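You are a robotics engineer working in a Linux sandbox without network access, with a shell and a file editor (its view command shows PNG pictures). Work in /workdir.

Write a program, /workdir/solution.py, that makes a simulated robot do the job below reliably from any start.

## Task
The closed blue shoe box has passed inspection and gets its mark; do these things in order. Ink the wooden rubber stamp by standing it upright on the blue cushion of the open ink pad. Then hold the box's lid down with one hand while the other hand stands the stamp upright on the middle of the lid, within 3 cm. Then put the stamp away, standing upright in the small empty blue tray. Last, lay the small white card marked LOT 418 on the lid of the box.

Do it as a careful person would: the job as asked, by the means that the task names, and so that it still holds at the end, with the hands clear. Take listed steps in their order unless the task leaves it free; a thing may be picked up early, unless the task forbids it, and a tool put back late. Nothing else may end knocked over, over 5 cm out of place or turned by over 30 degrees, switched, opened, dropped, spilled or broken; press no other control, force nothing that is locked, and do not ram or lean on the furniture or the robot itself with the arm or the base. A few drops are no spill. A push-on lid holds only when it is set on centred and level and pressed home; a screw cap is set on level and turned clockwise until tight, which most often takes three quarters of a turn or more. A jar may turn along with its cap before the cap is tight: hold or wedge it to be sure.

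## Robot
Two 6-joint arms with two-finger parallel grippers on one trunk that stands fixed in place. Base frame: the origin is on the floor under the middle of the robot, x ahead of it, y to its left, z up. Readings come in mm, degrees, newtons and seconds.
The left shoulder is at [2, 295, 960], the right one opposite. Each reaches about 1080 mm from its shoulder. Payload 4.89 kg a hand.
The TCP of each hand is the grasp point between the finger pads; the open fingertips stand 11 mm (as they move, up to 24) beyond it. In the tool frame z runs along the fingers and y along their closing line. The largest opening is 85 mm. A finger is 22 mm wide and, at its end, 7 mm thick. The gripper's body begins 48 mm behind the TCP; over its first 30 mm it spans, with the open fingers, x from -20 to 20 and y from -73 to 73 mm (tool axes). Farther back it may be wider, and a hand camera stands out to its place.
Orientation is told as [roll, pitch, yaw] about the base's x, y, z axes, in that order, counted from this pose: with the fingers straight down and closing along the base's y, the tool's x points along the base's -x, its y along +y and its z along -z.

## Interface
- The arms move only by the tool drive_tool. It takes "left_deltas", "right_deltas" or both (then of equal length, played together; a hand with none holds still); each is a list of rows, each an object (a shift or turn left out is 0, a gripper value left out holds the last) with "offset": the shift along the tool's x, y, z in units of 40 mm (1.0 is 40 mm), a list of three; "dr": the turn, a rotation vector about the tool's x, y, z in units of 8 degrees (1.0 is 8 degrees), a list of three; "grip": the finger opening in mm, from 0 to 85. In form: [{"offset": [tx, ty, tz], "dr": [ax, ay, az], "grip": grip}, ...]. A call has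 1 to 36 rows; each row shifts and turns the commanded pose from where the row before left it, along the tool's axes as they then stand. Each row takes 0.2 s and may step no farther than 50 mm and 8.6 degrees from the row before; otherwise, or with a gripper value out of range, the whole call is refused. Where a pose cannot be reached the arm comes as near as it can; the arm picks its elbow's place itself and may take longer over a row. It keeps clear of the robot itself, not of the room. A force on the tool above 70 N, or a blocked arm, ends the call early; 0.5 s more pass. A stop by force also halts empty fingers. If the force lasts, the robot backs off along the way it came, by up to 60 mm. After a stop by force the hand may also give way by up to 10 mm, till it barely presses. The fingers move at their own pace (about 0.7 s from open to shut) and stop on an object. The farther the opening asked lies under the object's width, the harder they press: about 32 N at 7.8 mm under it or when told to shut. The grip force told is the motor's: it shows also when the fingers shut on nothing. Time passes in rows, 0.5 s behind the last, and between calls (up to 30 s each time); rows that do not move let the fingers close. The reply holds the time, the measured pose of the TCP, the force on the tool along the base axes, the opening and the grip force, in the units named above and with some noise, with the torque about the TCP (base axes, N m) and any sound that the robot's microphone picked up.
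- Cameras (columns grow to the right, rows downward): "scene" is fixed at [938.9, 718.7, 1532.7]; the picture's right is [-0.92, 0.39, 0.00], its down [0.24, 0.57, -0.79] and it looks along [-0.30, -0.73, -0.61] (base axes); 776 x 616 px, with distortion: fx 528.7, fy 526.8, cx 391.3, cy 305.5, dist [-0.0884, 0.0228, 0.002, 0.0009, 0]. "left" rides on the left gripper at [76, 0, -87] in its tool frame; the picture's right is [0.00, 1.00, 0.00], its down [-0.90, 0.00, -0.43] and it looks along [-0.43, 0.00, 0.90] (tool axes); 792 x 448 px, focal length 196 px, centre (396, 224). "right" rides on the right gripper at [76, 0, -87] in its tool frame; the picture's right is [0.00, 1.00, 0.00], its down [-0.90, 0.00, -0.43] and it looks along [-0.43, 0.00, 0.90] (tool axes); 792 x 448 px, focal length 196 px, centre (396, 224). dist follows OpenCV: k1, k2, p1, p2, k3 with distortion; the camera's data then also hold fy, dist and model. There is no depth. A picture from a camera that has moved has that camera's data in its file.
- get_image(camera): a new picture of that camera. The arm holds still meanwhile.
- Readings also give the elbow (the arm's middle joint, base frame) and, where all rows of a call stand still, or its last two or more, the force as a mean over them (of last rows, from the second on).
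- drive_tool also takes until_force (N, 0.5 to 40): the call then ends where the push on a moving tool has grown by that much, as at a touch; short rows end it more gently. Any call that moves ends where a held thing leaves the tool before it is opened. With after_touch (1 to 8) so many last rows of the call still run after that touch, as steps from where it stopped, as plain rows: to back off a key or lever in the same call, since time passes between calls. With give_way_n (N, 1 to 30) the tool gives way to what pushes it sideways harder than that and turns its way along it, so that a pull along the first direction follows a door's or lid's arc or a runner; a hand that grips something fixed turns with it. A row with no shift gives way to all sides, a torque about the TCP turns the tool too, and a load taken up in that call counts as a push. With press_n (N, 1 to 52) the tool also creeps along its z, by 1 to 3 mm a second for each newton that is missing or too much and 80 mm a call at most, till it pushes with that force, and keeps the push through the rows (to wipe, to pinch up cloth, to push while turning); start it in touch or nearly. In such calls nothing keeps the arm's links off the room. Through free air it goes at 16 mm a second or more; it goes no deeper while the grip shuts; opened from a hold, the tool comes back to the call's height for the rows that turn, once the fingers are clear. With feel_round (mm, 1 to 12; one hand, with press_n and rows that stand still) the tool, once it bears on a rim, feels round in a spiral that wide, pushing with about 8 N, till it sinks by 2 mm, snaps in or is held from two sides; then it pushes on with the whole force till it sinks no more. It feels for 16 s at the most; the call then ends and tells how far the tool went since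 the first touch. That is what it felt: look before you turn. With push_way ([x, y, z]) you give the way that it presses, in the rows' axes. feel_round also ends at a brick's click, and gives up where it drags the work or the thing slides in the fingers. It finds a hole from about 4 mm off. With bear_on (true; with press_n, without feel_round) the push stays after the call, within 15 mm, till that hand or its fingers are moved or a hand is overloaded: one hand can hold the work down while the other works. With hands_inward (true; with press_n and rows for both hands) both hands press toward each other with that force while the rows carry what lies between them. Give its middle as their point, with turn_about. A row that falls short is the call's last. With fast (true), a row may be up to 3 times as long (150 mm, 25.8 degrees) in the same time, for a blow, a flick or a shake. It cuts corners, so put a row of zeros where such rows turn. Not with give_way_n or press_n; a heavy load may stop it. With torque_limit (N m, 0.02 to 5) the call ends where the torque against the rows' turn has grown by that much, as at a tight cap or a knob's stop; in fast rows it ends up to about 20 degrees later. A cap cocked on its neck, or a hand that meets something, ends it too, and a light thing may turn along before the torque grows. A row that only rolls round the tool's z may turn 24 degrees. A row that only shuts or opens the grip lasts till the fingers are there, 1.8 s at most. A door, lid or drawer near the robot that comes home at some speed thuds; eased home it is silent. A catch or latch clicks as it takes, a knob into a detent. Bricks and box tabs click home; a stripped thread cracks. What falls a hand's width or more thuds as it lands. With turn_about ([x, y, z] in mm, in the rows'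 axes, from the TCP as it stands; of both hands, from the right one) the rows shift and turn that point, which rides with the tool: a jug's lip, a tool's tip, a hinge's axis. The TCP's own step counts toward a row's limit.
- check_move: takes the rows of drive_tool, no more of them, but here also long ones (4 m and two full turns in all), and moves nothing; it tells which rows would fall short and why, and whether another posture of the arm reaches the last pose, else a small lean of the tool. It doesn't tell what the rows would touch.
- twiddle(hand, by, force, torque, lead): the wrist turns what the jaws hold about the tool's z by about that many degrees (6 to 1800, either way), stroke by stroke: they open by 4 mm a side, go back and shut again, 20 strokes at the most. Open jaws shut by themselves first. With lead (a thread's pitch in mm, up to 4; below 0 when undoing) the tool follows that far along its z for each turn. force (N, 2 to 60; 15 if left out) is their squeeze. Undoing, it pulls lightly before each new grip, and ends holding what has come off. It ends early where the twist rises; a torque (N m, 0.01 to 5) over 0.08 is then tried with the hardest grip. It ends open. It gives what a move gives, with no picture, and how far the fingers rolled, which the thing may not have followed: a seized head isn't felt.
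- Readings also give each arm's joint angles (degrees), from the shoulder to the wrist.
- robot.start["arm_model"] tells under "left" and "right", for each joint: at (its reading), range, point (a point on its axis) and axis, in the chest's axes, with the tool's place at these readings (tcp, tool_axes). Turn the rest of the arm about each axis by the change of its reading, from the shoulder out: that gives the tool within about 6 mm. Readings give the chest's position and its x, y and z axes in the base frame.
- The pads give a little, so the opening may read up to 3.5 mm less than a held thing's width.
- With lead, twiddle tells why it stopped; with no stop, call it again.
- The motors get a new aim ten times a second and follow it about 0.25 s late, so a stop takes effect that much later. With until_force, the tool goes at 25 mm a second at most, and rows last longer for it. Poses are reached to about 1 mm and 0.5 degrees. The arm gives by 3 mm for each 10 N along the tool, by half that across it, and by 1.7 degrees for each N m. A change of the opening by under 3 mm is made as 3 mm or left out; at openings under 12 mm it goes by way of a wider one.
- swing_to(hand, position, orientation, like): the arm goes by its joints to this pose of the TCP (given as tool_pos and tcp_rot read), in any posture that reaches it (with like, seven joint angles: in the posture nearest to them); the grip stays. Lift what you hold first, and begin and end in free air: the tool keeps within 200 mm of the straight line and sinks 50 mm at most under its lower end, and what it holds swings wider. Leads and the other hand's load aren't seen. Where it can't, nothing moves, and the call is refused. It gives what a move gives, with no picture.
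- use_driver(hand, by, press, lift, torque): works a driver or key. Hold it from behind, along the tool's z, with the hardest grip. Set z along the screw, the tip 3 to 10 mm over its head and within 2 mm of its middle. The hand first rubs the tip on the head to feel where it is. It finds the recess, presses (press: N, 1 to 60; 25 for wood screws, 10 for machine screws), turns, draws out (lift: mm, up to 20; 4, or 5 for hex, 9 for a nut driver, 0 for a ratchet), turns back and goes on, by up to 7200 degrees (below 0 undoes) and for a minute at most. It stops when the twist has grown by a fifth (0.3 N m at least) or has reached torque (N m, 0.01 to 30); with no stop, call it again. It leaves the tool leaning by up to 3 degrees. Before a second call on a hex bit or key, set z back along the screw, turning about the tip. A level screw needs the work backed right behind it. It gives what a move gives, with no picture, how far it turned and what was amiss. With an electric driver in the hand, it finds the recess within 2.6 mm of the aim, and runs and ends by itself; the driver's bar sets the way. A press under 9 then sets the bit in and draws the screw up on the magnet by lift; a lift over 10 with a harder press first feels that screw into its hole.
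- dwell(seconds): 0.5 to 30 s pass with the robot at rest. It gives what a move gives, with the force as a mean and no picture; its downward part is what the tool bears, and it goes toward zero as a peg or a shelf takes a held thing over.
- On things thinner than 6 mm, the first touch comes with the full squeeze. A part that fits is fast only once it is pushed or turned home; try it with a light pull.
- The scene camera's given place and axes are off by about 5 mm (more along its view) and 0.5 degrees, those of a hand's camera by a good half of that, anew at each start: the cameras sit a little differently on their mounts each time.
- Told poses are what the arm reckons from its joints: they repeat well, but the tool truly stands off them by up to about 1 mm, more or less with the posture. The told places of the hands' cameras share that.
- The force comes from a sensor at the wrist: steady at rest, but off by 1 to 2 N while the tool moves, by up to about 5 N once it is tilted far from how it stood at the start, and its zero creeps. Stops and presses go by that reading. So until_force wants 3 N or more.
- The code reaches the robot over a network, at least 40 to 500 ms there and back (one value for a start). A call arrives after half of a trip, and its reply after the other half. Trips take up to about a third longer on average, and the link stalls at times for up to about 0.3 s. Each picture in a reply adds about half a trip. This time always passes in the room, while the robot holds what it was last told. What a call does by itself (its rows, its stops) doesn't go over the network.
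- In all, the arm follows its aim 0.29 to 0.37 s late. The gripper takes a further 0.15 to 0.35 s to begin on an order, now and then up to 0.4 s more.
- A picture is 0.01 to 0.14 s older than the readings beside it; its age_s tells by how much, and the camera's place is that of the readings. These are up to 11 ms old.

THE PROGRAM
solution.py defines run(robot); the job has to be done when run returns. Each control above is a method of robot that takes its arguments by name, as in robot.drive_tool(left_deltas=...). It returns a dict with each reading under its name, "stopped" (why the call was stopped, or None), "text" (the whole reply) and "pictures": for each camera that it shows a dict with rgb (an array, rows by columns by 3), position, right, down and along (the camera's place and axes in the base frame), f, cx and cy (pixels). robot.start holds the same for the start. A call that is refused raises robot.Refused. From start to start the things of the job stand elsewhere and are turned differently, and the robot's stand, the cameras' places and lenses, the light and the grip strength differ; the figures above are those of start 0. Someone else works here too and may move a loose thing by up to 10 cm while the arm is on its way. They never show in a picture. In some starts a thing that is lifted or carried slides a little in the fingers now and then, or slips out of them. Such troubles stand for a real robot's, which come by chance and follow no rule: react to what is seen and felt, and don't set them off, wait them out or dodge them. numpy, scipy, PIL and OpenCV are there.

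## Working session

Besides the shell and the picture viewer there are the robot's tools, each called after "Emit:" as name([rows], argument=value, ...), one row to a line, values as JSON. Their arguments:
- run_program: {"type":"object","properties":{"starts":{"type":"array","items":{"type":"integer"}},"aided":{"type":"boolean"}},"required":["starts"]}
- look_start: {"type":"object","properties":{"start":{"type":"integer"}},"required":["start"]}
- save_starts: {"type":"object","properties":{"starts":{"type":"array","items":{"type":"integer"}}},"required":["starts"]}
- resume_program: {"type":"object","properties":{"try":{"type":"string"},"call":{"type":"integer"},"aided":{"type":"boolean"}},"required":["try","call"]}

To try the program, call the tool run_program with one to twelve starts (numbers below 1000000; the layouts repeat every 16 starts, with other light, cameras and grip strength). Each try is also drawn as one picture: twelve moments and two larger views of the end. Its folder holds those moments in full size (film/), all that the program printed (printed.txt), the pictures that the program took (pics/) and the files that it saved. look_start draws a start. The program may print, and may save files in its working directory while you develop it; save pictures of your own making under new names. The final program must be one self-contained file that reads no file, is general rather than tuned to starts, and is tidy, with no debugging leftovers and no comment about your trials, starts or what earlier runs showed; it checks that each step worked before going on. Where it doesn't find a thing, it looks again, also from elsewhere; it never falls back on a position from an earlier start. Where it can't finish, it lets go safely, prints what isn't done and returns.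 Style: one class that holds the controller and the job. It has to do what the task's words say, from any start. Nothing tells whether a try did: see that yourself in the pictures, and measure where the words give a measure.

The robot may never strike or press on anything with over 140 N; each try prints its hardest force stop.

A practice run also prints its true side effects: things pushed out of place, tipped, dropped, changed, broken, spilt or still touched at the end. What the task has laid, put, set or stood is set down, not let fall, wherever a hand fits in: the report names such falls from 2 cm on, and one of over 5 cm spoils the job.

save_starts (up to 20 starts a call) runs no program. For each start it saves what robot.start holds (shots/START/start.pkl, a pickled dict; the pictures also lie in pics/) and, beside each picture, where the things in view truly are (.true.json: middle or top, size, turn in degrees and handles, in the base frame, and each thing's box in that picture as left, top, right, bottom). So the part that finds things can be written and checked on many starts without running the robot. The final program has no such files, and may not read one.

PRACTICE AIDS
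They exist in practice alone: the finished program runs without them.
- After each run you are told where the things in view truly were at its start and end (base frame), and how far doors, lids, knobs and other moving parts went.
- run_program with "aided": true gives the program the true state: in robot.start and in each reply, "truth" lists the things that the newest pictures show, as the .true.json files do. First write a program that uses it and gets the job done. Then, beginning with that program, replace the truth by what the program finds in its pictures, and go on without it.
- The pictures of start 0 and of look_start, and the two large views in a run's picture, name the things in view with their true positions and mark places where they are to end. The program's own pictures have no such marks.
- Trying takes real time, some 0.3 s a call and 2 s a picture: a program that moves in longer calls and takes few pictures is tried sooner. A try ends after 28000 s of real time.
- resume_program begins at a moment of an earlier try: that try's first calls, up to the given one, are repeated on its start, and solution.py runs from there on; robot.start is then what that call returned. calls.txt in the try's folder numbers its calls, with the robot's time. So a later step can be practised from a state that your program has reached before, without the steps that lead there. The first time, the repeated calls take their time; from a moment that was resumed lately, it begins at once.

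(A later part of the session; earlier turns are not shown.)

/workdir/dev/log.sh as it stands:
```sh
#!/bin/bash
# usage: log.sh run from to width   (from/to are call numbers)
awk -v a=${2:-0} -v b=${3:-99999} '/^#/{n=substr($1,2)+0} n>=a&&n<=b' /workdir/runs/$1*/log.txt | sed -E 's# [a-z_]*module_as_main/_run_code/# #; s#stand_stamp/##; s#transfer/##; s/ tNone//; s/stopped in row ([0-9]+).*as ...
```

Emit:
run_program(starts=[4,8,10,11,12,13,14,15], aided=true)

```text
start 4: the program ran to its end; ended at 268 s after 129 calls; force stops 0; side effects: none; picture: runs/008_start4/film.png
truly, at the start (base frame, mm): rubber stamp middle [711.0, 104.0, 899.0], turned 0.0 degrees; ink pad top [818.0, 1.0, 874.0], turned -114.0 degrees; box lid middle [749.0, -276.0, 972.0], turned -168.0 degrees; sachet tray top [979.0, 254.0, 863.0], turned 19.0 degrees; inspection card middle [684.0, -39.0, 860.0], turned 115.0 degrees
truly, at the end (base frame, mm): rubber stamp middle [978.0, 250.0, 903.0], turned -93.0 degrees; ink pad top [818.0, 1.0, 874.0], turned -114.0 degrees; box lid middle [749.0, -276.0, 972.0], turned -168.0 degrees; sachet tray top [979.0, 254.0, 863.0], turned 19.0 degrees; inspection card middle [747.0, -276.0, 990.0], turned 104.0 degrees; shoe box middle [749.0, -276.0, 923.0], turned -168.0 degrees
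truly, parts that move: spray bottle trigger turns from 0 (shut) to 20 (open) degrees: -0 at the start, -0 to -0 on the way, -0 at the end; left bench cupboard door turns from 0 (shut) to 108 (open) degrees: 0 at the start, 0 to 0 on the way, 0 at the end
done: inking the stamp
done: stamping the lid
done: putting the stamp away
done: laying the card on the lid
truth: ['ink pad 4mm tilt0', 'box lid 3mm tilt0', 'sachet tray 4mm tilt0']

start 8: the program ran to its end; ended at 222 s after 113 calls; force stops 0; side effects: none; picture: runs/008_start8/film.png
truly, at the start (base frame, mm): rubber stamp middle [723.0, 59.0, 899.0], turned 0.0 degrees; ink pad top [888.0, 15.0, 874.0], turned -121.0 degrees; box lid middle [799.0, -236.0, 972.0], turned 171.0 degrees; sachet tray top [776.0, 258.0, 863.0], turned 150.0 degrees; inspection card middle [630.0, -23.0, 860.0], turned 109.0 degrees; shoe box middle [799.0, -236.0, 923.0], turned 171.0 degrees
truly, at the end (base frame, mm): rubber stamp middle [777.0, 256.0, 903.0], turned 79.0 degrees; ink pad top [888.0, 15.0, 874.0], turned -121.0 degrees; box lid middle [799.0, -236.0, 972.0], turned 171.0 degrees; sachet tray top [776.0, 258.0, 863.0], turned 150.0 degrees; inspection card middle [797.0, -239.0, 990.0], turned 101.0 degrees; sachet tray middle [776.0, 258.0, 875.0], turned -120.0 degrees
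truly, parts that move: spray bottle trigger turns from 0 (shut) to 20 (open) degrees: -0 at the start, -0 to -0 on the way, -0 at the end; left bench cupboard door turns from 0 (shut) to 108 (open) degrees: 0 at the start, 0 to 0 on the way, 0 at the end
done: inking the stamp
done: stamping the lid
done: putting the stamp away
done: laying the card on the lid
truth: ['ink pad 1mm tilt0', 'box lid 3mm tilt0', 'sachet tray 2mm tilt0']

start 10: the program ran to its end; ended at 541 s after 238 calls; force stops 0; side effects: none; picture: runs/008_start10/film.png
truly, at the start (base frame, mm): rubber stamp middle [753.0, 262.0, 899.0], turned 0.0 degrees; ink pad top [970.0, 127.0, 874.0], turned 65.0 degrees; box lid middle [875.0, -250.0, 972.0], turned -101.0 degrees; sachet tray top [1024.0, 409.0, 863.0], turned -68.0 degrees; inspection card middle [787.0, 33.0, 860.0], turned 100.0 degrees
truly, at the end (base frame, mm): rubber stamp middle [1027.0, 409.0, 903.0], turned -122.0 degrees; ink pad top [970.0, 127.0, 874.0], turned 65.0 degrees; box lid middle [875.0, -250.0, 972.0], turned -101.0 degrees; sachet tray top [1024.0, 409.0, 863.0], turned -68.0 degrees; inspection card middle [884.0, -253.0, 990.0], turned 91.0 degrees
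truly, parts that move: spray bottle trigger turns from 0 (shut) to 20 (open) degrees: -0 at the start, -0 to -0 on the way, -0 at the end; left bench cupboard door turns from 0 (shut) to 108 (open) degrees: 0 at the start, 0 to 0 on the way, 0 at the end
done: inking the stamp
stamping the lid: the box does not stay where it was seen
done: stamping the lid
putting the stamp away: the stamp is not where it was seen
putting the stamp away: stopped in row 28 (right hand): the held thing left the tool; the commanded pose is now the measured one
putting the stamp away: stopped in row 6 (left hand): the held thing left the tool; the commanded pose is now the measured one
done: putting the stamp away
done: laying the card on the lid
truth: ['ink pad 4mm tilt0', 'ink pad 283mm tilt0', 'box lid 11mm tilt0', 'sachet tray 3mm tilt0']

start 11: the program ran to its end; ended at 238 s after 114 calls; force stops 0; side effects: none; picture: runs/008_start11/film.png
truly, at the start (base frame, mm): rubber stamp middle [683.0, 109.0, 899.0], turned 0.0 degrees; ink pad top [864.0, 29.0, 874.0], turned -51.0 degrees; box lid middle [746.0, -195.0, 972.0], turned -168.0 degrees; sachet tray top [888.0, 266.0, 863.0], turned -59.0 degrees; inspection card middle [652.0, 193.0, 860.0], turned -102.0 degrees
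truly, at the end (base frame, mm): rubber stamp middle [885.0, 264.0, 903.0], turned 142.0 degrees; ink pad top [864.0, 29.0, 874.0], turned -51.0 degrees; box lid middle [746.0, -195.0, 972.0], turned -168.0 degrees; sachet tray top [888.0, 266.0, 863.0], turned -59.0 degrees; inspection card middle [741.0, -199.0, 990.0], turned -109.0 degrees; shoe box middle [746.0, -195.0, 923.0], turned -168.0 degrees
truly, parts that move: spray bottle trigger turns from 0 (shut) to 20 (open) degrees: -0 at the start, -0 to -0 on the way, -0 at the end; top packing bench drawer slides from 0 (shut) to 495 (open) mm: 0 at the start, 0 to 0 on the way, 0 at the end; left bench cupboard door turns from 0 (shut) to 108 (open) degrees: 0 at the start, 0 to 0 on the way, 0 at the end
done: inking the stamp
done: stamping the lid
done: putting the stamp away
done: laying the card on the lid
truth: ['ink pad 3mm tilt0', 'box lid 9mm tilt0', 'sachet tray 4mm tilt0']

start 12: the program ran to its end; ended at 310 s after 142 calls; force stops 0; side effects: none; picture: runs/008_start12/film.png
truly, at the start (base frame, mm): rubber stamp middle [721.0, 125.0, 899.0], turned 0.0 degrees; ink pad top [856.0, 0.0, 874.0], turned -112.0 degrees; box lid middle [772.0, -341.0, 972.0], turned -160.0 degrees; sachet tray top [655.0, 309.0, 863.0], turned -28.0 degrees; inspection card middle [677.0, -23.0, 860.0], turned 70.0 degrees; sachet tray middle [655.0, 309.0, 875.0], turned 62.0 degrees
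truly, at the end (base frame, mm): rubber stamp middle [649.0, 312.0, 903.0], turned -116.0 degrees; ink pad top [856.0, 0.0, 874.0], turned -112.0 degrees; box lid middle [772.0, -341.0, 972.0], turned -160.0 degrees; sachet tray top [655.0, 309.0, 863.0], turned -28.0 degrees; inspection card middle [772.0, -344.0, 990.0], turned 77.0 degrees; sachet tray middle [655.0, 309.0, 875.0], turned 62.0 degrees
truly, parts that move: spray bottle trigger turns from 0 (shut) to 20 (open) degrees: -0 at the start, -0 to -0 on the way, -0 at the end; top packing bench drawer slides from 0 (shut) to 495 (open) mm: 0 at the start, 0 to 0 on the way, 0 at the end; left bench cupboard door turns from 0 (shut) to 108 (open) degrees: 0 at the start, 0 to 0 on the way, 0 at the end
done: inking the stamp
done: stamping the lid
done: putting the stamp away
laying the card on the lid: the card has moved
done: laying the card on the lid
truth: ['ink pad 1mm tilt0', 'box lid 2mm tilt0', 'sachet tray 7mm tilt0']

start 13: the program ran to its end; ended at 181 s after 79 calls; force stops 0; side effects: none; picture: runs/008_start13/film.png
truly, at the start (base frame, mm): rubber stamp middle [866.0, 168.0, 899.0], turned 0.0 degrees; ink pad top [925.0, 77.0, 874.0], turned -97.0 degrees; box lid middle [790.0, -232.0, 972.0], turned -118.0 degrees; sachet tray top [894.0, 316.0, 863.0], turned 114.0 degrees; inspection card middle [677.0, 103.0, 860.0], turned 88.0 degrees; shoe box middle [790.0, -232.0, 923.0], turned -118.0 degrees
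truly, at the end (base frame, mm): rubber stamp middle [893.0, 322.0, 903.0], turned 96.0 degrees; ink pad top [925.0, 77.0, 874.0], turned -97.0 degrees; box lid middle [790.0, -232.0, 972.0], turned -118.0 degrees; sachet tray top [894.0, 316.0, 863.0], turned 114.0 degrees; inspection card middle [677.0, 103.0, 860.0], turned 88.0 degrees
truly, parts that move: spray bottle trigger turns from 0 (shut) to 20 (open) degrees: -0 at the start, -0 to -0 on the way, -0 at the end; detector switch turns from 0 (shut) to 90 (open) degrees: 0 at the start, 0 to 0 on the way, 0 at the end
done: inking the stamp
done: stamping the lid
done: putting the stamp away
laying the card on the lid: no free way for the card to the counter's edge
laying the card on the lid: no free way for the card to the counter's edge
laying the card on the lid: no free way for the card to the counter's edge
laying the card on the lid: no free way for the card to the counter's edge
laying the card on the lid: no free way for the card to the counter's edge
laying the card on the lid: no free way for the card to the counter's edge
laying the card on the lid: no free way for the card to the counter's edge
laying the card on the lid: no free way for the card to the counter's edge
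not done: laying the card on the lid
truth: ['ink pad 2mm tilt0', 'box lid 0mm tilt0', 'sachet tray 6mm tilt0']

start 14: the program ran to its end; ended at 259 s after 128 calls; force stops 0; side effects: none; picture: runs/008_start14/film.png
truly, at the start (base frame, mm): rubber stamp middle [782.0, 62.0, 899.0], turned 0.0 degrees; ink pad top [929.0, 52.0, 874.0], turned -113.0 degrees; box lid middle [758.0, -236.0, 972.0], turned 47.0 degrees; sachet tray top [976.0, 341.0, 863.0], turned -69.0 degrees; inspection card middle [675.0, 144.0, 860.0], turned 116.0 degrees
truly, at the end (base frame, mm): rubber stamp middle [974.0, 339.0, 903.0], turned 87.0 degrees; ink pad top [929.0, 52.0, 874.0], turned -113.0 degrees; box lid middle [758.0, -236.0, 972.0], turned 47.0 degrees; sachet tray top [976.0, 341.0, 863.0], turned -69.0 degrees; inspection card middle [751.0, -230.0, 990.0], turned 103.0 degrees; shoe box middle [758.0, -236.0, 923.0], turned 47.0 degrees
truly, parts that move: spray bottle trigger turns from 0 (shut) to 20 (open) degrees: -0 at the start, -0 to -0 on the way, -0 at the end; second packing bench drawer slides from 0 (shut) to 495 (open) mm: 0 at the start, 0 to 0 on the way, 0 at the end; left bench cupboard door turns from 0 (shut) to 108 (open) degrees: 0 at the start, 0 to 0 on the way, 0 at the end
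done: inking the stamp
done: stamping the lid
done: putting the stamp away
done: laying the card on the lid
truth: ['ink pad 3mm tilt0', 'box lid 4mm tilt0', 'sachet tray 3mm tilt0']

start 15: the program ran to its end; ended at 328 s after 141 calls; force stops 0; side effects: none; picture: runs/008_start15/film.png
truly, at the start (base frame, mm): rubber stamp middle [753.0, 117.0, 899.0], turned 0.0 degrees; ink pad top [922.0, 85.0, 874.0], turned 24.0 degrees; box lid middle [779.0, -200.0, 972.0], turned -88.0 degrees; sachet tray top [791.0, 346.0, 863.0], turned -79.0 degrees; inspection card middle [720.0, 50.0, 860.0], turned 0.0 degrees; shoe box middle [779.0, -200.0, 923.0], turned -88.0 degrees; sachet tray middle [791.0, 346.0, 875.0], turned 11.0 degrees
truly, at the end (base frame, mm): rubber stamp middle [788.0, 347.0, 903.0], turned 45.0 degrees; ink pad top [922.0, 85.0, 874.0], turned 24.0 degrees; box lid middle [779.0, -200.0, 972.0], turned -88.0 degrees; sachet tray top [791.0, 346.0, 863.0], turned -79.0 degrees; inspection card middle [775.0, -196.0, 990.0], turned 0.0 degrees
truly, parts that move: spray bottle trigger turns from 0 (shut) to 20 (open) degrees: -0 at the start, -0 to -0 on the way, -0 at the end; left bench cupboard door turns from 0 (shut) to 108 (open) degrees: 0 at the start, 0 to 0 on the way, 0 at the end
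done: inking the stamp
done: stamping the lid
done: putting the stamp away
laying the card on the lid: the card has moved
done: laying the card on the lid
truth: ['ink pad 4mm tilt0', 'box lid 9mm tilt0', 'sachet tray 3mm tilt0']
```

```bash
cd /workdir/dev; ./log.sh 008_start10 15 195 190
```

```text
#15 t43.3 pick_stamp/glide  l 5r p[750.8,262.4,946.5] F[-0.2,0.7,-0.3] o30.8 q[-6,33,78,103,66,72] 
#16 t47.1 carry_stamp/lower_stamp/travel  l 14r p[917.9,161.4,989.5] F[-0.4,0.2,-0.4] o30.8 q[5,47,54,123,78,152] 
#17 carry_stamp/lower_stamp/unmoved left 
     look 0.1s tray d(6,9,-0deg); pad d(2,-2,-0deg)
      held: off [0,-0,-1] tilt 1 yaw -1
#18 t50.0 carry_stamp/lower_stamp/travel  l 6r p[973.7,123.6,960.5] F[0.1,0,0.5] o30.8 q[7,60,34,117,79,155] 
#19 t51.4 carry_stamp/lower_stamp/touch_down/glide  l 2r p[972.7,123.5,955.9] F[0,0.7,0.7] o30.8 q[7,60,34,117,79,155] 
#20 t54.0 carry_stamp/lower_stamp/touch_down/feel  l 13r p[973.6,123.7,936.2] F[0.2,1.2,2.9] o30.8 q[7,61,36,119,79,155] TOUCH9
#21 carry_stamp/lower_stamp/unmoved left 
     look 0.1s tray d(5,13,1deg); pad d(0,-1,0deg)
      held: off [1,-1,-0] tilt 1 yaw 0
#22 t56.6 carry_stamp/press  l 5r p[973.4,123.8,936.1] F[-0.7,1,4.5] o30.8 q[7,61,36,120,79,155] 
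#23 t58.6 carry_stamp/let_go/set_fingers  l 2r p[973.5,123.8,933.1] F[0.4,0.4,1.1] o62.4 q[7,61,37,120,79,155] 
#24 t61.1 carry_stamp/let_go/glide  l 8r p[948.5,140.6,997.2] F[-0.1,0.5,0.5] o62.4 q[6,53,42,118,79,154] 
#25 carry_stamp left 
     look 0.2s box d(-3,-10,-0deg); tray d(5,9,0deg); pad d(1,-1,1deg); stamp d(1,-1,-0deg) true[973,124,913]
>>> done: inking the stamp
     plan_transfer 1.0s ('left','box',[-30,125,180])
#26 t65.1 pick_stamp/travel  l 7r p[923.9,151.1,976.3] F[1.2,0.6,1.7] o62.4 q[3,47,76,175,68,164] 
#27 pick_stamp/confirm left 
     look 0.1s box d(-1,-10,0deg); tray d(5,10,-0deg); pad d(-1,-1,-0deg); stamp d(1,-2,-0deg) true[973,124,913]
#28 t67.3 pick_stamp/glide  l 3r p[946,138.9,958.8] F[0.6,1.5,1.1] o62.4 q[4,51,71,174,68,164] 
#29 t69.5 pick_stamp/glide  l 6r p[973.7,122.7,936.3] F[-0.5,1.5,1.3] o62.4 q[5,57,63,173,70,165] 
#30 pick_stamp/confirm left 
     look 0.2s box d(4,-1,5deg); pad d(-2,-0,-0deg); stamp d(-1,0,-0deg) true[973,124,913]
#31 t72.2 pick_stamp/set_fingers  l 2r p[973.7,122.8,936.2] F[-0.8,1.5,1.5] o30.8 q[5,57,63,173,70,165] 
#32 t74.2 pick_stamp/glide  l 5r p[973.7,122.8,960.8] F[-0.2,1.9,0] o30.8 q[5,55,63,171,70,165] 
#33 t81.6 carry_stamp/lower_stamp/travel  l 32r p[875.3,-247.8,1076.1] F[0,2,1.4] o30.8 q[28,69,17,140,72,167] 
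#34 carry_stamp/lower_stamp/unmoved left 
     look 0.2s 
      held: off [1,-1,0] tilt 0 yaw -1
#35 t85.4 /lower_stamp/hold_lid/travel/set_fingers  r 2r p[500.5,-299.7,1210.6] F[-1,-0.1,0.8] o0.0 q[-2,-18,102,104,89,128] 
#36 t89.8 carry_stamp/lower_stamp/hold_lid/travel  r 17r p[945.5,-387.3,1065.7] F[-1.5,0.2,1.1] o0.0 q[-14,50,35,95,61,108] 
#37 carry_stamp/lower_stamp/hold_lid/confirm right 
     look 0.1s box d(3,-13,3deg); pad d(0,-8,-0deg)
      held: off [1,-0,0] tilt 0 yaw -1
#38 t92.6 mp/lower_stamp/hold_lid/touch_down/glide  r 6r p[946.4,-386.9,1028.3] F[-1.7,0.8,1.8] o0.0 q[-14,50,41,100,61,108] 
#39 t94.9 amp/lower_stamp/hold_lid/touch_down/feel  r 8r p[946.5,-387.1,1014.9] F[-1.4,1,3.2] o0.0 q[-14,51,43,102,61,108] TOUCH7
#40 t97.1 carry_stamp/lower_stamp/hold_lid/press  r 6r p[946.5,-387.1,1014.7] F[-1.4,1.1,7.2] o0.0 q[-14,50,43,102,61,108] 
#41 t98.6 y_stamp/lower_stamp/hold_lid/lid_is_held  
#42 carry_stamp/lower_stamp/unmoved left 
     look 0.2s 
      held: off [1,-0,0] tilt 0 yaw -1
#43 t100.6 carry_stamp/lower_stamp/travel  l 2r p[872.2,-259.7,1076] F[0.1,2,1.5] o30.8 q[29,72,12,137,73,167] 
#44 t102.0 carry_stamp/lower_stamp/touch_down/glide  l 2r p[873.6,-259.4,1072.8] F[0.8,1.2,1.5] o30.8 q[28,73,10,136,72,167] 
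#45 t104.8 carry_stamp/lower_stamp/touch_down/feel  l 13r p[873.2,-259.9,1051.5] F[0.1,2.2,2.5] o30.8 q[29,72,16,141,72,167] TOUCH10
#46 carry_stamp/lower_stamp/unmoved left 
     look 0.1s box d(-1,0,-0deg)
      held: off [1,-1,-0] tilt 0 yaw 0
#47 t107.3 carry_stamp/lower_stamp/glide  l 5r p[872.9,-259.3,1075.6] F[0,1.6,1.4] o30.8 q[29,72,11,137,73,167] 
#48 t109.5 arry_stamp/lower_stamp/release_lid/glide  r 6r p[946.2,-387.2,1061.7] F[-1.3,0.7,0.8] o0.0 q[-14,51,36,95,61,108] 
#49 t113.8 tamp/lower_stamp/release_lid/park/travel  r 17r p[500.1,-299.8,1209.1] F[-0.6,-0.2,0.7] o0.0 q[-2,-18,102,104,89,128] 
#50 t115.4 carry_stamp/lower_stamp/travel  l 3r p[868.7,-246.7,1076.6] F[0.4,1.9,0.7] o30.8 q[27,68,19,138,66,162] 
#51 carry_stamp/lower_stamp/unmoved left 
     look 0.2s 
      held: off [1,-0,1] tilt 0 yaw -1
#52 t121.0 carry_stamp/lower_stamp/hold_lid/travel  r 16r p[927.8,-393.5,1066.9] F[-1.4,0.4,1.6] o0.0 q[-15,47,42,97,61,107] 
#53 carry_stamp/lower_stamp/hold_lid/confirm right 
     look 0.1s box d(0,-11,2deg); pad d(0,-8,-1deg)
      held: off [1,-1,1] tilt 0 yaw -1
#54 t123.8 mp/lower_stamp/hold_lid/touch_down/glide  r 6r p[927.6,-392,1028.1] F[-1.3,0.3,2] o0.0 q[-15,47,48,103,61,107] 
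#55 t126.1 amp/lower_stamp/hold_lid/touch_down/feel  r 8r p[927.6,-392.2,1014.9] F[-1.1,0.4,2.8] o0.0 q[-15,47,49,104,62,107] TOUCH7
#56 t128.2 carry_stamp/lower_stamp/hold_lid/press  r 6r p[927.5,-392.3,1014.7] F[-1.2,0.9,7.1] o0.0 q[-15,47,49,105,61,107] 
#57 t129.7 y_stamp/lower_stamp/hold_lid/lid_is_held  
#58 carry_stamp/lower_stamp/unmoved left 
     look 0.2s 
      held: off [1,-1,1] tilt 0 yaw -1
#59 t131.8 carry_stamp/lower_stamp/travel  l 2r p[869.9,-257.8,1076.4] F[-0.5,3.1,1.3] o30.8 q[27,73,10,134,67,163] 
#60 t133.2 carry_stamp/lower_stamp/touch_down/glide  l 2r p[870.5,-258.1,1071.8] F[0.3,2.2,1.5] o30.8 q[28,73,11,135,67,163] 
#61 t135.9 carry_stamp/lower_stamp/touch_down/feel  l 13r p[870.6,-258.3,1051] F[0.7,1.7,2.8] o30.8 q[28,72,16,139,67,163] TOUCH10
#62 carry_stamp/lower_stamp/unmoved left 
     look 0.1s box d(-1,1,-1deg)
      held: off [1,-1,0] tilt 0 yaw 0
#63 t138.6 carry_stamp/lower_stamp/glide  l 5r p[870.6,-257.9,1076.5] F[0.6,2.2,1] o30.8 q[27,73,10,135,67,162] 
#64 t140.8 arry_stamp/lower_stamp/release_lid/glide  r 6r p[927.3,-392,1061.9] F[-1.3,0.6,1.3] o0.0 q[-15,47,43,98,62,107] 
#65 t145.0 tamp/lower_stamp/release_lid/park/travel  r 16r p[500,-299.8,1209.3] F[-0.5,0,1.2] o0.0 q[-2,-18,102,104,89,128] 
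#66 t146.3 carry_stamp/lower_stamp/travel  l 2r p[868.7,-245.2,1076.3] F[0.1,1.9,0.9] o30.8 q[27,68,19,139,66,162] 
#67 carry_stamp/lower_stamp/unmoved left 
     look 0.2s 
      held: off [1,-1,1] tilt 0 yaw -1
#68 t151.8 carry_stamp/lower_stamp/hold_lid/travel  r 16r p[926.8,-391.4,1067.1] F[-1.7,0.6,1.4] o0.0 q[-15,46,43,98,61,108] 
#69 carry_stamp/lower_stamp/hold_lid/confirm right 
     look 0.1s box d(1,-13,3deg); pad d(0,-8,-1deg)
      held: off [1,-0,1] tilt 0 yaw -1
#70 t154.6 mp/lower_stamp/hold_lid/touch_down/glide  r 6r p[927.8,-391.4,1028.8] F[-1.3,0.2,1.8] o0.0 q[-15,47,47,103,61,107] 
#71 t156.9 amp/lower_stamp/hold_lid/touch_down/feel  r 8r p[926.8,-391.6,1015.2] F[-1.4,0.6,2.3] o0.0 q[-15,47,49,105,61,107] TOUCH7
#72 t159.1 carry_stamp/lower_stamp/hold_lid/press  r 6r p[926.9,-391.7,1014.9] F[-4.5,0.5,8.4] o0.0 q[-15,47,49,105,61,107] 
#73 t160.5 y_stamp/lower_stamp/hold_lid/lid_is_held  
#74 carry_stamp/lower_stamp/unmoved left 
     look 0.2s 
      held: off [1,-1,1] tilt 0 yaw -1
#75 t162.7 carry_stamp/lower_stamp/travel  l 2r p[870.9,-259.8,1076.3] F[0.1,2.4,0.9] o30.8 q[27,75,6,132,67,163] 
#76 t164.0 carry_stamp/lower_stamp/touch_down/glide  l 2r p[870.7,-259.5,1072.2] F[-0.1,2.2,1.2] o30.8 q[27,74,9,134,67,163] 
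#77 t166.8 carry_stamp/lower_stamp/touch_down/feel  l 13r p[870.6,-259.2,1050.9] F[0.4,2.2,2.6] o30.8 q[27,72,15,139,67,163] TOUCH10
#78 carry_stamp/lower_stamp/unmoved left 
     look 0.1s box d(-2,2,-0deg)
      held: off [1,-1,0] tilt 0 yaw -1
#79 t169.4 carry_stamp/lower_stamp/glide  l 5r p[871.2,-258.9,1075.7] F[-0.3,1.9,1.1] o30.4 q[27,74,8,134,67,162] 
#80 t171.6 arry_stamp/lower_stamp/release_lid/glide  r 6r p[927.2,-391.5,1061.6] F[-1.5,0.9,0.7] o0.0 q[-15,47,43,98,61,107] 
#81 t175.7 tamp/lower_stamp/release_lid/park/travel  r 16r p[500.1,-300.8,1210.6] F[-0.1,-0.2,0.8] o0.0 q[-2,-18,102,104,89,128] 
#82 t177.1 carry_stamp/lower_stamp/travel  l 2r p[868.8,-245,1076.2] F[0.6,2.1,0.8] o30.4 q[27,68,20,139,67,162] 
#83 carry_stamp/lower_stamp/unmoved left 
     look 0.2s 
      held: off [-0,1,-0] tilt 3 yaw 0
#84 t182.7 carry_stamp/lower_stamp/hold_lid/travel  r 16r p[927.9,-390.4,1067.4] F[-1.6,0.6,0.9] o0.0 q[-15,46,42,98,61,108] 
#85 carry_stamp/lower_stamp/hold_lid/confirm right 
     look 0.1s box d(-1,-13,2deg); pad d(-0,-8,-1deg)
      held: off [-1,1,0] tilt 3 yaw 0
#86 t185.5 mp/lower_stamp/hold_lid/touch_down/glide  r 6r p[928,-390.3,1027.8] F[-1.9,0.5,1.7] o0.0 q[-15,47,48,103,61,107] 
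#87 t187.8 amp/lower_stamp/hold_lid/touch_down/feel  r 8r p[927.9,-390.5,1015.2] F[-1.3,0.8,2.6] o0.0 q[-15,47,49,104,61,108] TOUCH7
#88 t190.0 carry_stamp/lower_stamp/hold_lid/press  r 6r p[927.8,-390.5,1014.9] F[-1.1,1.2,7.2] o0.0 q[-15,47,49,104,61,108] 
#89 t191.5 y_stamp/lower_stamp/hold_lid/lid_is_held  
#90 carry_stamp/lower_stamp/unmoved left 
     look 0.2s 
      held: off [-0,1,-0] tilt 3 yaw 0
#91 t193.4 carry_stamp/lower_stamp/travel  l 2r p[868.7,-259.5,1076.3] F[-0.2,2.6,1.6] o30.4 q[28,72,11,135,67,163] 
#92 t194.9 carry_stamp/lower_stamp/touch_down/glide  l 2r p[869.1,-259.7,1072.1] F[0.2,2,1.3] o30.4 q[28,72,11,135,67,163] 
#93 t197.7 carry_stamp/lower_stamp/touch_down/feel  l 13r p[868.7,-259.2,1051.7] F[0.3,2,2] o30.4 q[28,71,16,140,68,163] TOUCH10
#94 carry_stamp/lower_stamp/unmoved left 
     look 0.1s box d(-2,1,-1deg)
      held: off [-1,1,0] tilt 4 yaw 0
#95 t200.2 carry_stamp/lower_stamp/glide  l 5r p[869,-259.7,1076.3] F[0,2.8,0.7] o30.4 q[28,73,10,135,68,163] 
>>> stamping the lid: the box does not stay where it was seen
#96 t202.4 arry_stamp/lower_stamp/release_lid/glide  r 6r p[927.9,-390.7,1060.9] F[-1.6,0.6,0.5] o0.0 q[-15,46,43,98,61,108] 
#97 t206.8 tamp/lower_stamp/release_lid/park/travel  r 17r p[500.8,-299.8,1210.8] F[-0.7,0.5,0.5] o0.0 q[-2,-18,102,104,89,128] 
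#98 t213.4 pty_hands/carry_stamp/lower_stamp/travel  l 28r p[719.3,-2.1,945.9] F[0.5,2,2] o30.4 q[15,37,102,189,64,160] 
#99 t214.6 pty_hands/carry_stamp/lower_stamp/travel  l 1r p[718.5,-2.1,946] F[0.6,1.6,2.4] o30.4 q[15,37,102,189,64,160] 
#100 t215.9 carry_stamp/lower_stamp/touch_down/glide  l 2r p[718.6,-2.1,942.8] F[0,2.8,1.3] o30.4 q[15,37,102,189,64,160] 
#101 t218.7 /carry_stamp/lower_stamp/touch_down/feel  l 13r p[718.6,-2.4,922.6] F[0.5,2.5,2.5] o30.4 q[15,39,102,191,64,160] TOUCH10
#102 t220.5 pty_hands/carry_stamp/let_go/set_fingers  l 2r p[718.6,-2.3,922.6] F[-0.1,2.7,1.8] o61.6 q[15,39,102,191,64,160] 
#103 t223.1 empty_hands/carry_stamp/let_go/glide  l 8r p[678.9,39.6,962.6] F[0.2,2.1,1.8] o62.0 q[12,30,112,190,62,157] 
#104 empty_hands/carry_stamp left 
     look 0.1s box d(5,-10,-0deg); pad d(7,1,-0deg); stamp d(0,-2,-0deg) true[717,0,899]
     plan_transfer 1.5s ('right','box',[90,160,180])
#105 t229.2 park/travel  l 15r p[499.1,300.1,1209.5] F[-0.6,0.7,0.1] o62.0 q[-2,-18,103,104,89,128] 
#106 t231.4 pick_stamp/travel/set_fingers  r 2r p[500.3,-300,1210.5] F[-0.2,0.4,0.8] o62.4 q[-2,-18,102,104,89,128] 
#107 t235.3 pick_stamp/travel  r 15r p[716,-25.3,988] F[-0.9,0.5,0.4] o62.4 q[15,34,72,111,71,106] 
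#108 pick_stamp/confirm right 
     look 0.1s pad d(-12,-6,0deg); stamp d(-0,0,-1deg) true[717,0,899]
#109 t237.8 pick_stamp/glide  r 4r p[717,-14.1,959.7] F[-0.5,0.2,0.6] o62.4 q[16,36,73,115,71,106] 
#110 t240.0 pick_stamp/glide  r 6r p[716.8,0.4,921.8] F[-0.8,0.4,0.8] o62.4 q[17,39,74,118,71,108] 
#111 pick_stamp/confirm right 
     look 0.1s stamp d(-0,2,2deg) true[717,0,899]
#112 t242.8 pick_stamp/set_fingers  r 2r p[716.5,0.9,921.9] F[-1.2,0.1,1] o30.8 q[17,39,74,118,71,108] 
#113 t244.8 pick_stamp/glide  r 5r p[716.5,1,946.7] F[-0.9,0,-0.4] o30.8 q[17,38,72,116,71,108] 
#114 t251.6 carry_stamp/lower_stamp/travel  r 29r p[880.6,-261.3,1076.2] F[-0.5,-0.7,0.2] o30.8 q[-4,44,41,90,71,106] 
#115 carry_stamp/lower_stamp/unmoved right 
     look 0.1s box d(-3,-7,-0deg)
      held: off [-1,-2,-0] tilt 0 yaw -3
#116 t254.2 /lower_stamp/hold_lid/travel/set_fingers  l 2r p[499.1,300.1,1209.4] F[0.4,0.6,-0.2] o0.0 q[-2,-18,103,104,89,128] 
#117 t261.9 carry_stamp/lower_stamp/hold_lid/travel  l 33r p[809.2,-113.5,1064] F[-0.4,2.2,0.8] o0.0 q[23,44,58,140,76,-17] 
#118 carry_stamp/lower_stamp/hold_lid/confirm left 
     look 0.1s box d(-0,4,0deg); pad d(-1,8,1deg)
      held: off [-1,-2,-1] tilt 0 yaw -3
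#119 t264.5 mp/lower_stamp/hold_lid/touch_down/glide  l 5r p[811.9,-111.6,1027.1] F[-0.4,1.6,1.7] o0.0 q[23,45,61,144,76,-17] 
#120 t266.8 amp/lower_stamp/hold_lid/touch_down/feel  l 8r p[811.9,-111.8,1014.7] F[-0.5,1.9,2.8] o0.0 q[23,46,62,146,76,-17] TOUCH7
#121 t268.9 carry_stamp/lower_stamp/hold_lid/press  l 6r p[811.8,-111.7,1014.5] F[-0.1,1.3,7.6] o0.0 q[23,46,62,146,76,-17] 
#122 t270.4 y_stamp/lower_stamp/hold_lid/lid_is_held  
#123 carry_stamp/lower_stamp/unmoved right 
     look 0.1s box d(-7,-6,0deg)
      held: off [-1,-2,0] tilt 0 yaw -3
#124 t272.3 carry_stamp/lower_stamp/travel  r 2r p[868.3,-256.7,1076] F[-0.7,-0.2,0.1] o30.8 q[-4,42,45,92,71,106] 
#125 t273.7 carry_stamp/lower_stamp/touch_down/glide  r 2r p[868,-256.5,1071.8] F[-0.7,0.1,0.5] o30.8 q[-4,42,46,93,71,106] 
#126 t276.4 carry_stamp/lower_stamp/touch_down/feel  r 13r p[867.6,-257,1051.3] F[-0.3,0,1.5] o30.8 q[-4,42,49,96,71,106] TOUCH9
#127 carry_stamp/lower_stamp/unmoved right 
     look 0.1s box d(-9,-7,0deg)
      held: off [-1,-2,-0] tilt 0 yaw -2
#128 t279.0 carry_stamp/press  r 5r p[867.7,-256.9,1051.2] F[-0.8,0.3,4.5] o30.8 q[-4,42,49,96,71,106] 
#129 t280.9 carry_stamp/let_go/set_fingers  r 2r p[867.5,-257,1049] F[-0.2,0.2,1.2] o62.4 q[-4,42,49,96,71,106] 
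#130 t283.5 carry_stamp/let_go/glide  r 8r p[860.4,-279.7,1115.2] F[-1.2,0.3,0.3] o62.4 q[-5,41,41,87,71,104] 
#131 carry_stamp right 
     look 0.1s box d(-7,-6,0deg); stamp d(0,1,-0deg) true[867,-258,1028]
#132 t285.6 carry_stamp/lid_is_held  
>>> done: stamping the lid
#133 t288.4 plan_release_lid/glide  l 6r p[812,-111.7,1060.9] F[-0.1,1,1.4] o0.0 q[23,44,58,140,76,-17] 
#134 t293.5 plan_release_lid/park/travel  l 20r p[438.8,298.2,1213.1] F[-0.4,0.1,-0.1] o0.0 q[-2,-15,92,77,90,-2] 
     plan_transfer 0.6s ('left','tray',[-40,125,0])
     plan_transfer 1.3s ('left','tray',[-40,125,0])
#135 t297.8 park/travel  r 14r p[500.2,-300,1209.5] F[-0.6,0.2,0.7] o62.4 q[-2,-18,102,104,90,128] 
#136 t300.0 pick_stamp/travel/set_fingers  l 2r p[438.9,298.1,1213.1] F[-0.2,0.7,0.3] o62.0 q[-2,-14,92,77,90,-2] 
#137 t305.6 pick_stamp/travel  l 23r p[823.1,-220.7,1092.5] F[0,1.4,0.9] o62.0 q[30,54,46,154,82,-6] 
#138 pick_stamp/confirm left 
     look 0.3s box d(4,3,-1deg)
>>> putting the stamp away: the stamp is not where it was seen
#139 survey left 
     look 0.3s box d(-4,6,2deg)
#140 survey right 
     look 0.5s box d(-0,5,-0deg)
#141 t314.9 survey/viewpoints  l 29r p[731.4,98.7,1179.1] F[-0.3,0.7,0.1] o62.0 q[17,24,63,106,96,-164] 
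#142 survey left 
     look 0.7s box d(6,-10,-0deg); tray d(11,7,-0deg); pad d(7,-1,-0deg); stamp d(5,-12,2deg) true[867,-258,1028]
#143 t320.0 survey/viewpoints  r 14r p[788.1,-45.8,1158.7] F[-1,0.5,0.7] o62.4 q[10,35,50,99,63,118] 
#144 survey right 
     look 0.2s tray d(-2,1,2deg); pad d(-4,-1,0deg)
     plan_transfer 1.2s ('right','counter',[50,170,180])
#145 t325.3 park/travel  l 12r p[499.6,299.9,1209.5] F[-0.6,0.6,0.8] o62.0 q[-2,-18,102,104,89,-132] 
#146 t328.4 pick_stamp/travel  r 10r p[862.5,-279.9,1120.6] F[-0.6,0.5,0.5] o62.4 q[-2,43,36,85,82,129] 
#147 pick_stamp/confirm right 
     look 0.1s box d(-7,-7,-0deg); stamp d(1,-1,1deg) true[867,-258,1028]
#148 t330.7 pick_stamp/glide  r 4r p[864.1,-263.6,1091.4] F[-0.6,-0.7,0.5] o62.4 q[-1,43,41,89,82,129] 
#149 t332.9 pick_stamp/glide  r 6r p[867.4,-258.8,1052.2] F[-0.2,-0.5,1] o62.4 q[0,42,47,96,83,130] 
#150 pick_stamp/confirm right 
     look 0.1s box d(-8,-6,-1deg); stamp d(0,-0,3deg) true[867,-258,1028]
#151 t335.7 pick_stamp/set_fingers  r 2r p[867.3,-258.9,1052.2] F[-0.1,-0.3,0.9] o31.2 q[0,42,47,96,83,130] 
#152 t337.6 pick_stamp/glide  r 5r p[867.4,-259.2,1076.6] F[-0.1,0.2,0.4] o31.2 q[0,43,43,92,83,130] 
#153 t344.1 carry_stamp/lower_stamp/travel  r 28r p[716.2,-1.9,946.9] F[-0.5,-0.1,0.8] o0.0 q[20,38,70,114,82,127] stopped in row 28 (right hand): the held thing left the tool; the commanded
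>>> putting the stamp away: stopped in row 28 (right hand): the held thing left the tool; the commanded pose is now the measured one
#154 survey left 
     look 0.3s stamp d(10,-2,-0deg) true[784,107,876] tilt90 up0.0
     plan_transfer 3.6s ('left','tray',[-60,145,180])
#155 t352.7 park/travel  r 16r p[499.7,-299.8,1209.7] F[0,0.5,0.7] o0.0 q[-2,-18,102,104,89,128] 
#156 t360.9 pick_stamp/travel  l 36r p[725.1,195.1,1013.6] F[-0.8,1,1.1] o62.0 q[-1,20,96,135,66,72] 
#157 t364.4 pick_stamp/travel  l 13r p[756.7,166.6,945.7] F[-1.2,1.2,2.6] o62.0 q[0,29,95,143,60,125] 
#158 pick_stamp/confirm left 
     look 0.2s tray d(10,9,-1deg); pad d(5,-2,1deg); stamp d(-0,-2,-1deg) true[784,107,876] tilt90 up0.0
#159 t366.6 pick_stamp/glide  l 3r p[755.3,152.5,921.7] F[-0.7,1.1,1.9] o62.0 q[1,32,96,147,60,127] 
#160 t368.8 pick_stamp/glide  l 6r p[767.1,131.6,887.9] F[-0.8,2,1.7] o62.0 q[3,36,94,151,61,128] 
#161 pick_stamp/confirm left 
     look 0.2s pad d(7,-2,0deg); stamp d(-0,-1,-0deg) true[784,107,876] tilt90 up0.0
#162 t371.5 pick_stamp/set_fingers  l 2r p[767.1,131.6,888.1] F[-1.2,1.6,2.4] o30.8 q[3,36,94,150,62,128] 
#163 t373.5 pick_stamp/glide  l 5r p[767.2,131.8,913.6] F[-0.2,1.3,0.7] o30.8 q[3,34,92,147,62,128] 
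#164 t375.6 carry_stamp/lower_stamp/travel  l 34r p[767.1,131.6,988.3] F[-0.4,1.6,1.2] o0.0 q[3,29,89,138,62,128] stopped in row 6 (left hand): the held thing left the tool; the commanded po
>>> putting the stamp away: stopped in row 6 (left hand): the held thing left the tool; the commanded pose is now the measured one
#165 survey left 
     look 0.3s tray d(7,9,0deg); pad d(4,-1,0deg)
#166 survey right 
     look 0.1s box d(-0,4,-1deg)
#167 t379.5 survey/viewpoints  l 8r p[697.3,173.6,1156.6] F[-0.7,0.3,0.4] o0.0 q[6,10,89,127,78,158] 
#168 survey left 
     look 0.4s box d(6,-14,-0deg); tray d(10,4,-0deg); pad d(5,-2,0deg); stamp d(2,-2,-1deg) true[781,117,899]
#169 t384.2 survey/viewpoints  r 14r p[722,-7.6,1156.6] F[-1.5,0.3,1.9] o0.0 q[18,23,71,122,77,156] 
#170 survey right 
     look 0.1s box d(-13,4,-1deg); tray d(0,2,1deg); pad d(-4,0,0deg); stamp d(-1,1,1deg) true[781,117,899]
     plan_transfer 1.0s ('left','tray',[-30,150,180])
#171 t389.6 park/travel  r 14r p[498.5,-299.6,1210.9] F[-0.2,-0.2,1.1] o0.0 q[-2,-18,102,104,89,128] 
#172 t391.6 pick_stamp/travel/set_fingers  l 2r p[697.6,173.9,1156.7] F[-0.6,0.7,0.9] o62.0 q[6,10,89,127,78,158] 
#173 t394.2 pick_stamp/travel  l 8r p[749.4,135.1,982.2] F[-0.8,0.9,1.6] o62.0 q[9,26,94,149,80,161] 
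#174 pick_stamp/confirm left 
     look 0.1s box d(11,-7,5deg); tray d(10,10,-0deg); pad d(5,-2,-0deg); stamp d(1,-0,0deg) true[781,117,899]
#175 t396.6 pick_stamp/glide  l 4r p[763.6,125.7,957.3] F[0.2,1.4,0.9] o62.0 q[9,30,93,151,80,162] 
#176 t398.8 pick_stamp/glide  l 6r p[781.8,116.8,921.8] F[-0.8,1.5,1.3] o62.0 q[10,35,91,154,80,162] 
#177 pick_stamp/confirm left 
     look 0.1s pad d(6,-1,0deg); stamp d(-2,1,-2deg) true[781,117,899]
#178 t401.3 pick_stamp/set_fingers  l 2r p[781.7,116.8,921.7] F[-0.8,1.5,1.4] o30.4 q[10,35,91,154,80,162] 
#179 t403.3 pick_stamp/glide  l 5r p[781.8,117,946.3] F[0,0,0.2] o30.4 q[10,33,90,151,80,162] 
#180 t409.8 carry_stamp/lower_stamp/travel  l 27r p[1036.8,418,968.8] F[-0.5,0.7,-0.3] o30.4 q[-10,61,35,123,79,160] 
#181 carry_stamp/lower_stamp/unmoved left 
     look 0.1s tray d(3,-0,-1deg); pad d(-2,-8,-1deg)
      held: off [0,1,2] tilt 3 yaw 1
#182 t411.8 carry_stamp/lower_stamp/travel  l 2r p[1029.8,408.5,968.8] F[0.1,0.4,0] o30.4 q[-10,59,38,125,79,161] 
#183 t413.6 carry_stamp/lower_stamp/touch_down/glide  l 4r p[1029.9,408.2,944.1] F[-0.8,0.4,0.8] o30.4 q[-10,60,41,129,79,161] 
#184 t416.2 carry_stamp/lower_stamp/touch_down/feel  l 13r p[1030,408.3,926] F[-0.5,1.5,0.5] o30.4 q[-10,60,42,131,80,161] TOUCH9
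#185 carry_stamp/lower_stamp/unmoved left 
     look 0.2s tray d(4,-1,-1deg)
      held: off [-0,1,2] tilt 4 yaw 1
#186 t418.8 carry_stamp/let_go/set_fingers  l 2r p[1030,408.2,926.1] F[-0.4,1.4,0.3] o61.6 q[-10,60,42,131,80,161] 
#187 t421.4 carry_stamp/let_go/glide  l 8r p[995.3,415,986.7] F[0.3,0.8,-0.1] o61.6 q[-11,52,50,130,79,160] 
#188 carry_stamp left 
     look 0.1s tray d(4,-0,-0deg); pad d(-1,-7,-0deg); stamp d(1,-1,-1deg) true[1027,409,903]
>>> done: putting the stamp away
#189 find_card/see_card left 
     see_card 0.5s False m0.72 card d(-6,-9,-0deg) true[787,33,860] edge 626.9 over -116.0
#190 find_card/see_card right 
     see_card 0.9s False m0.60 card d(-6,-9,-0deg) true[787,33,860] edge 626.9 over -116.0
#191 t428.7 find_card/viewpoints  l 17r p[622.3,115,1009.1] F[-0.1,1.6,1.5] o61.6 q[11,13,123,184,75,167] 
#192 find_card/see_card left 
     see_card 0.3s True m0.75 card d(3,-3,-0deg) true[787,33,860] edge 629.9 over -122.5
     plan_slide 0.1s ('left',array([13.,31., 0.]))
#193 t431.7 slide_card/travel/set_fingers  l 2r p[622.6,115.3,1009.2] F[0.3,0.9,1] o0.0 q[11,13,123,184,75,167] 
#194 t434.9 slide_card/travel  l 11r p[797.1,30.1,935.8] F[-0.5,0.1,-0.3] o0.0 q[19,52,45,97,90,154] 
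#195 t437.1 slide_card/touch_down/glide  l 6r p[797.6,30.6,894.6] F[-0.3,0.1,0.3] o0.0 q[19,53,48,101,90,154] 
```

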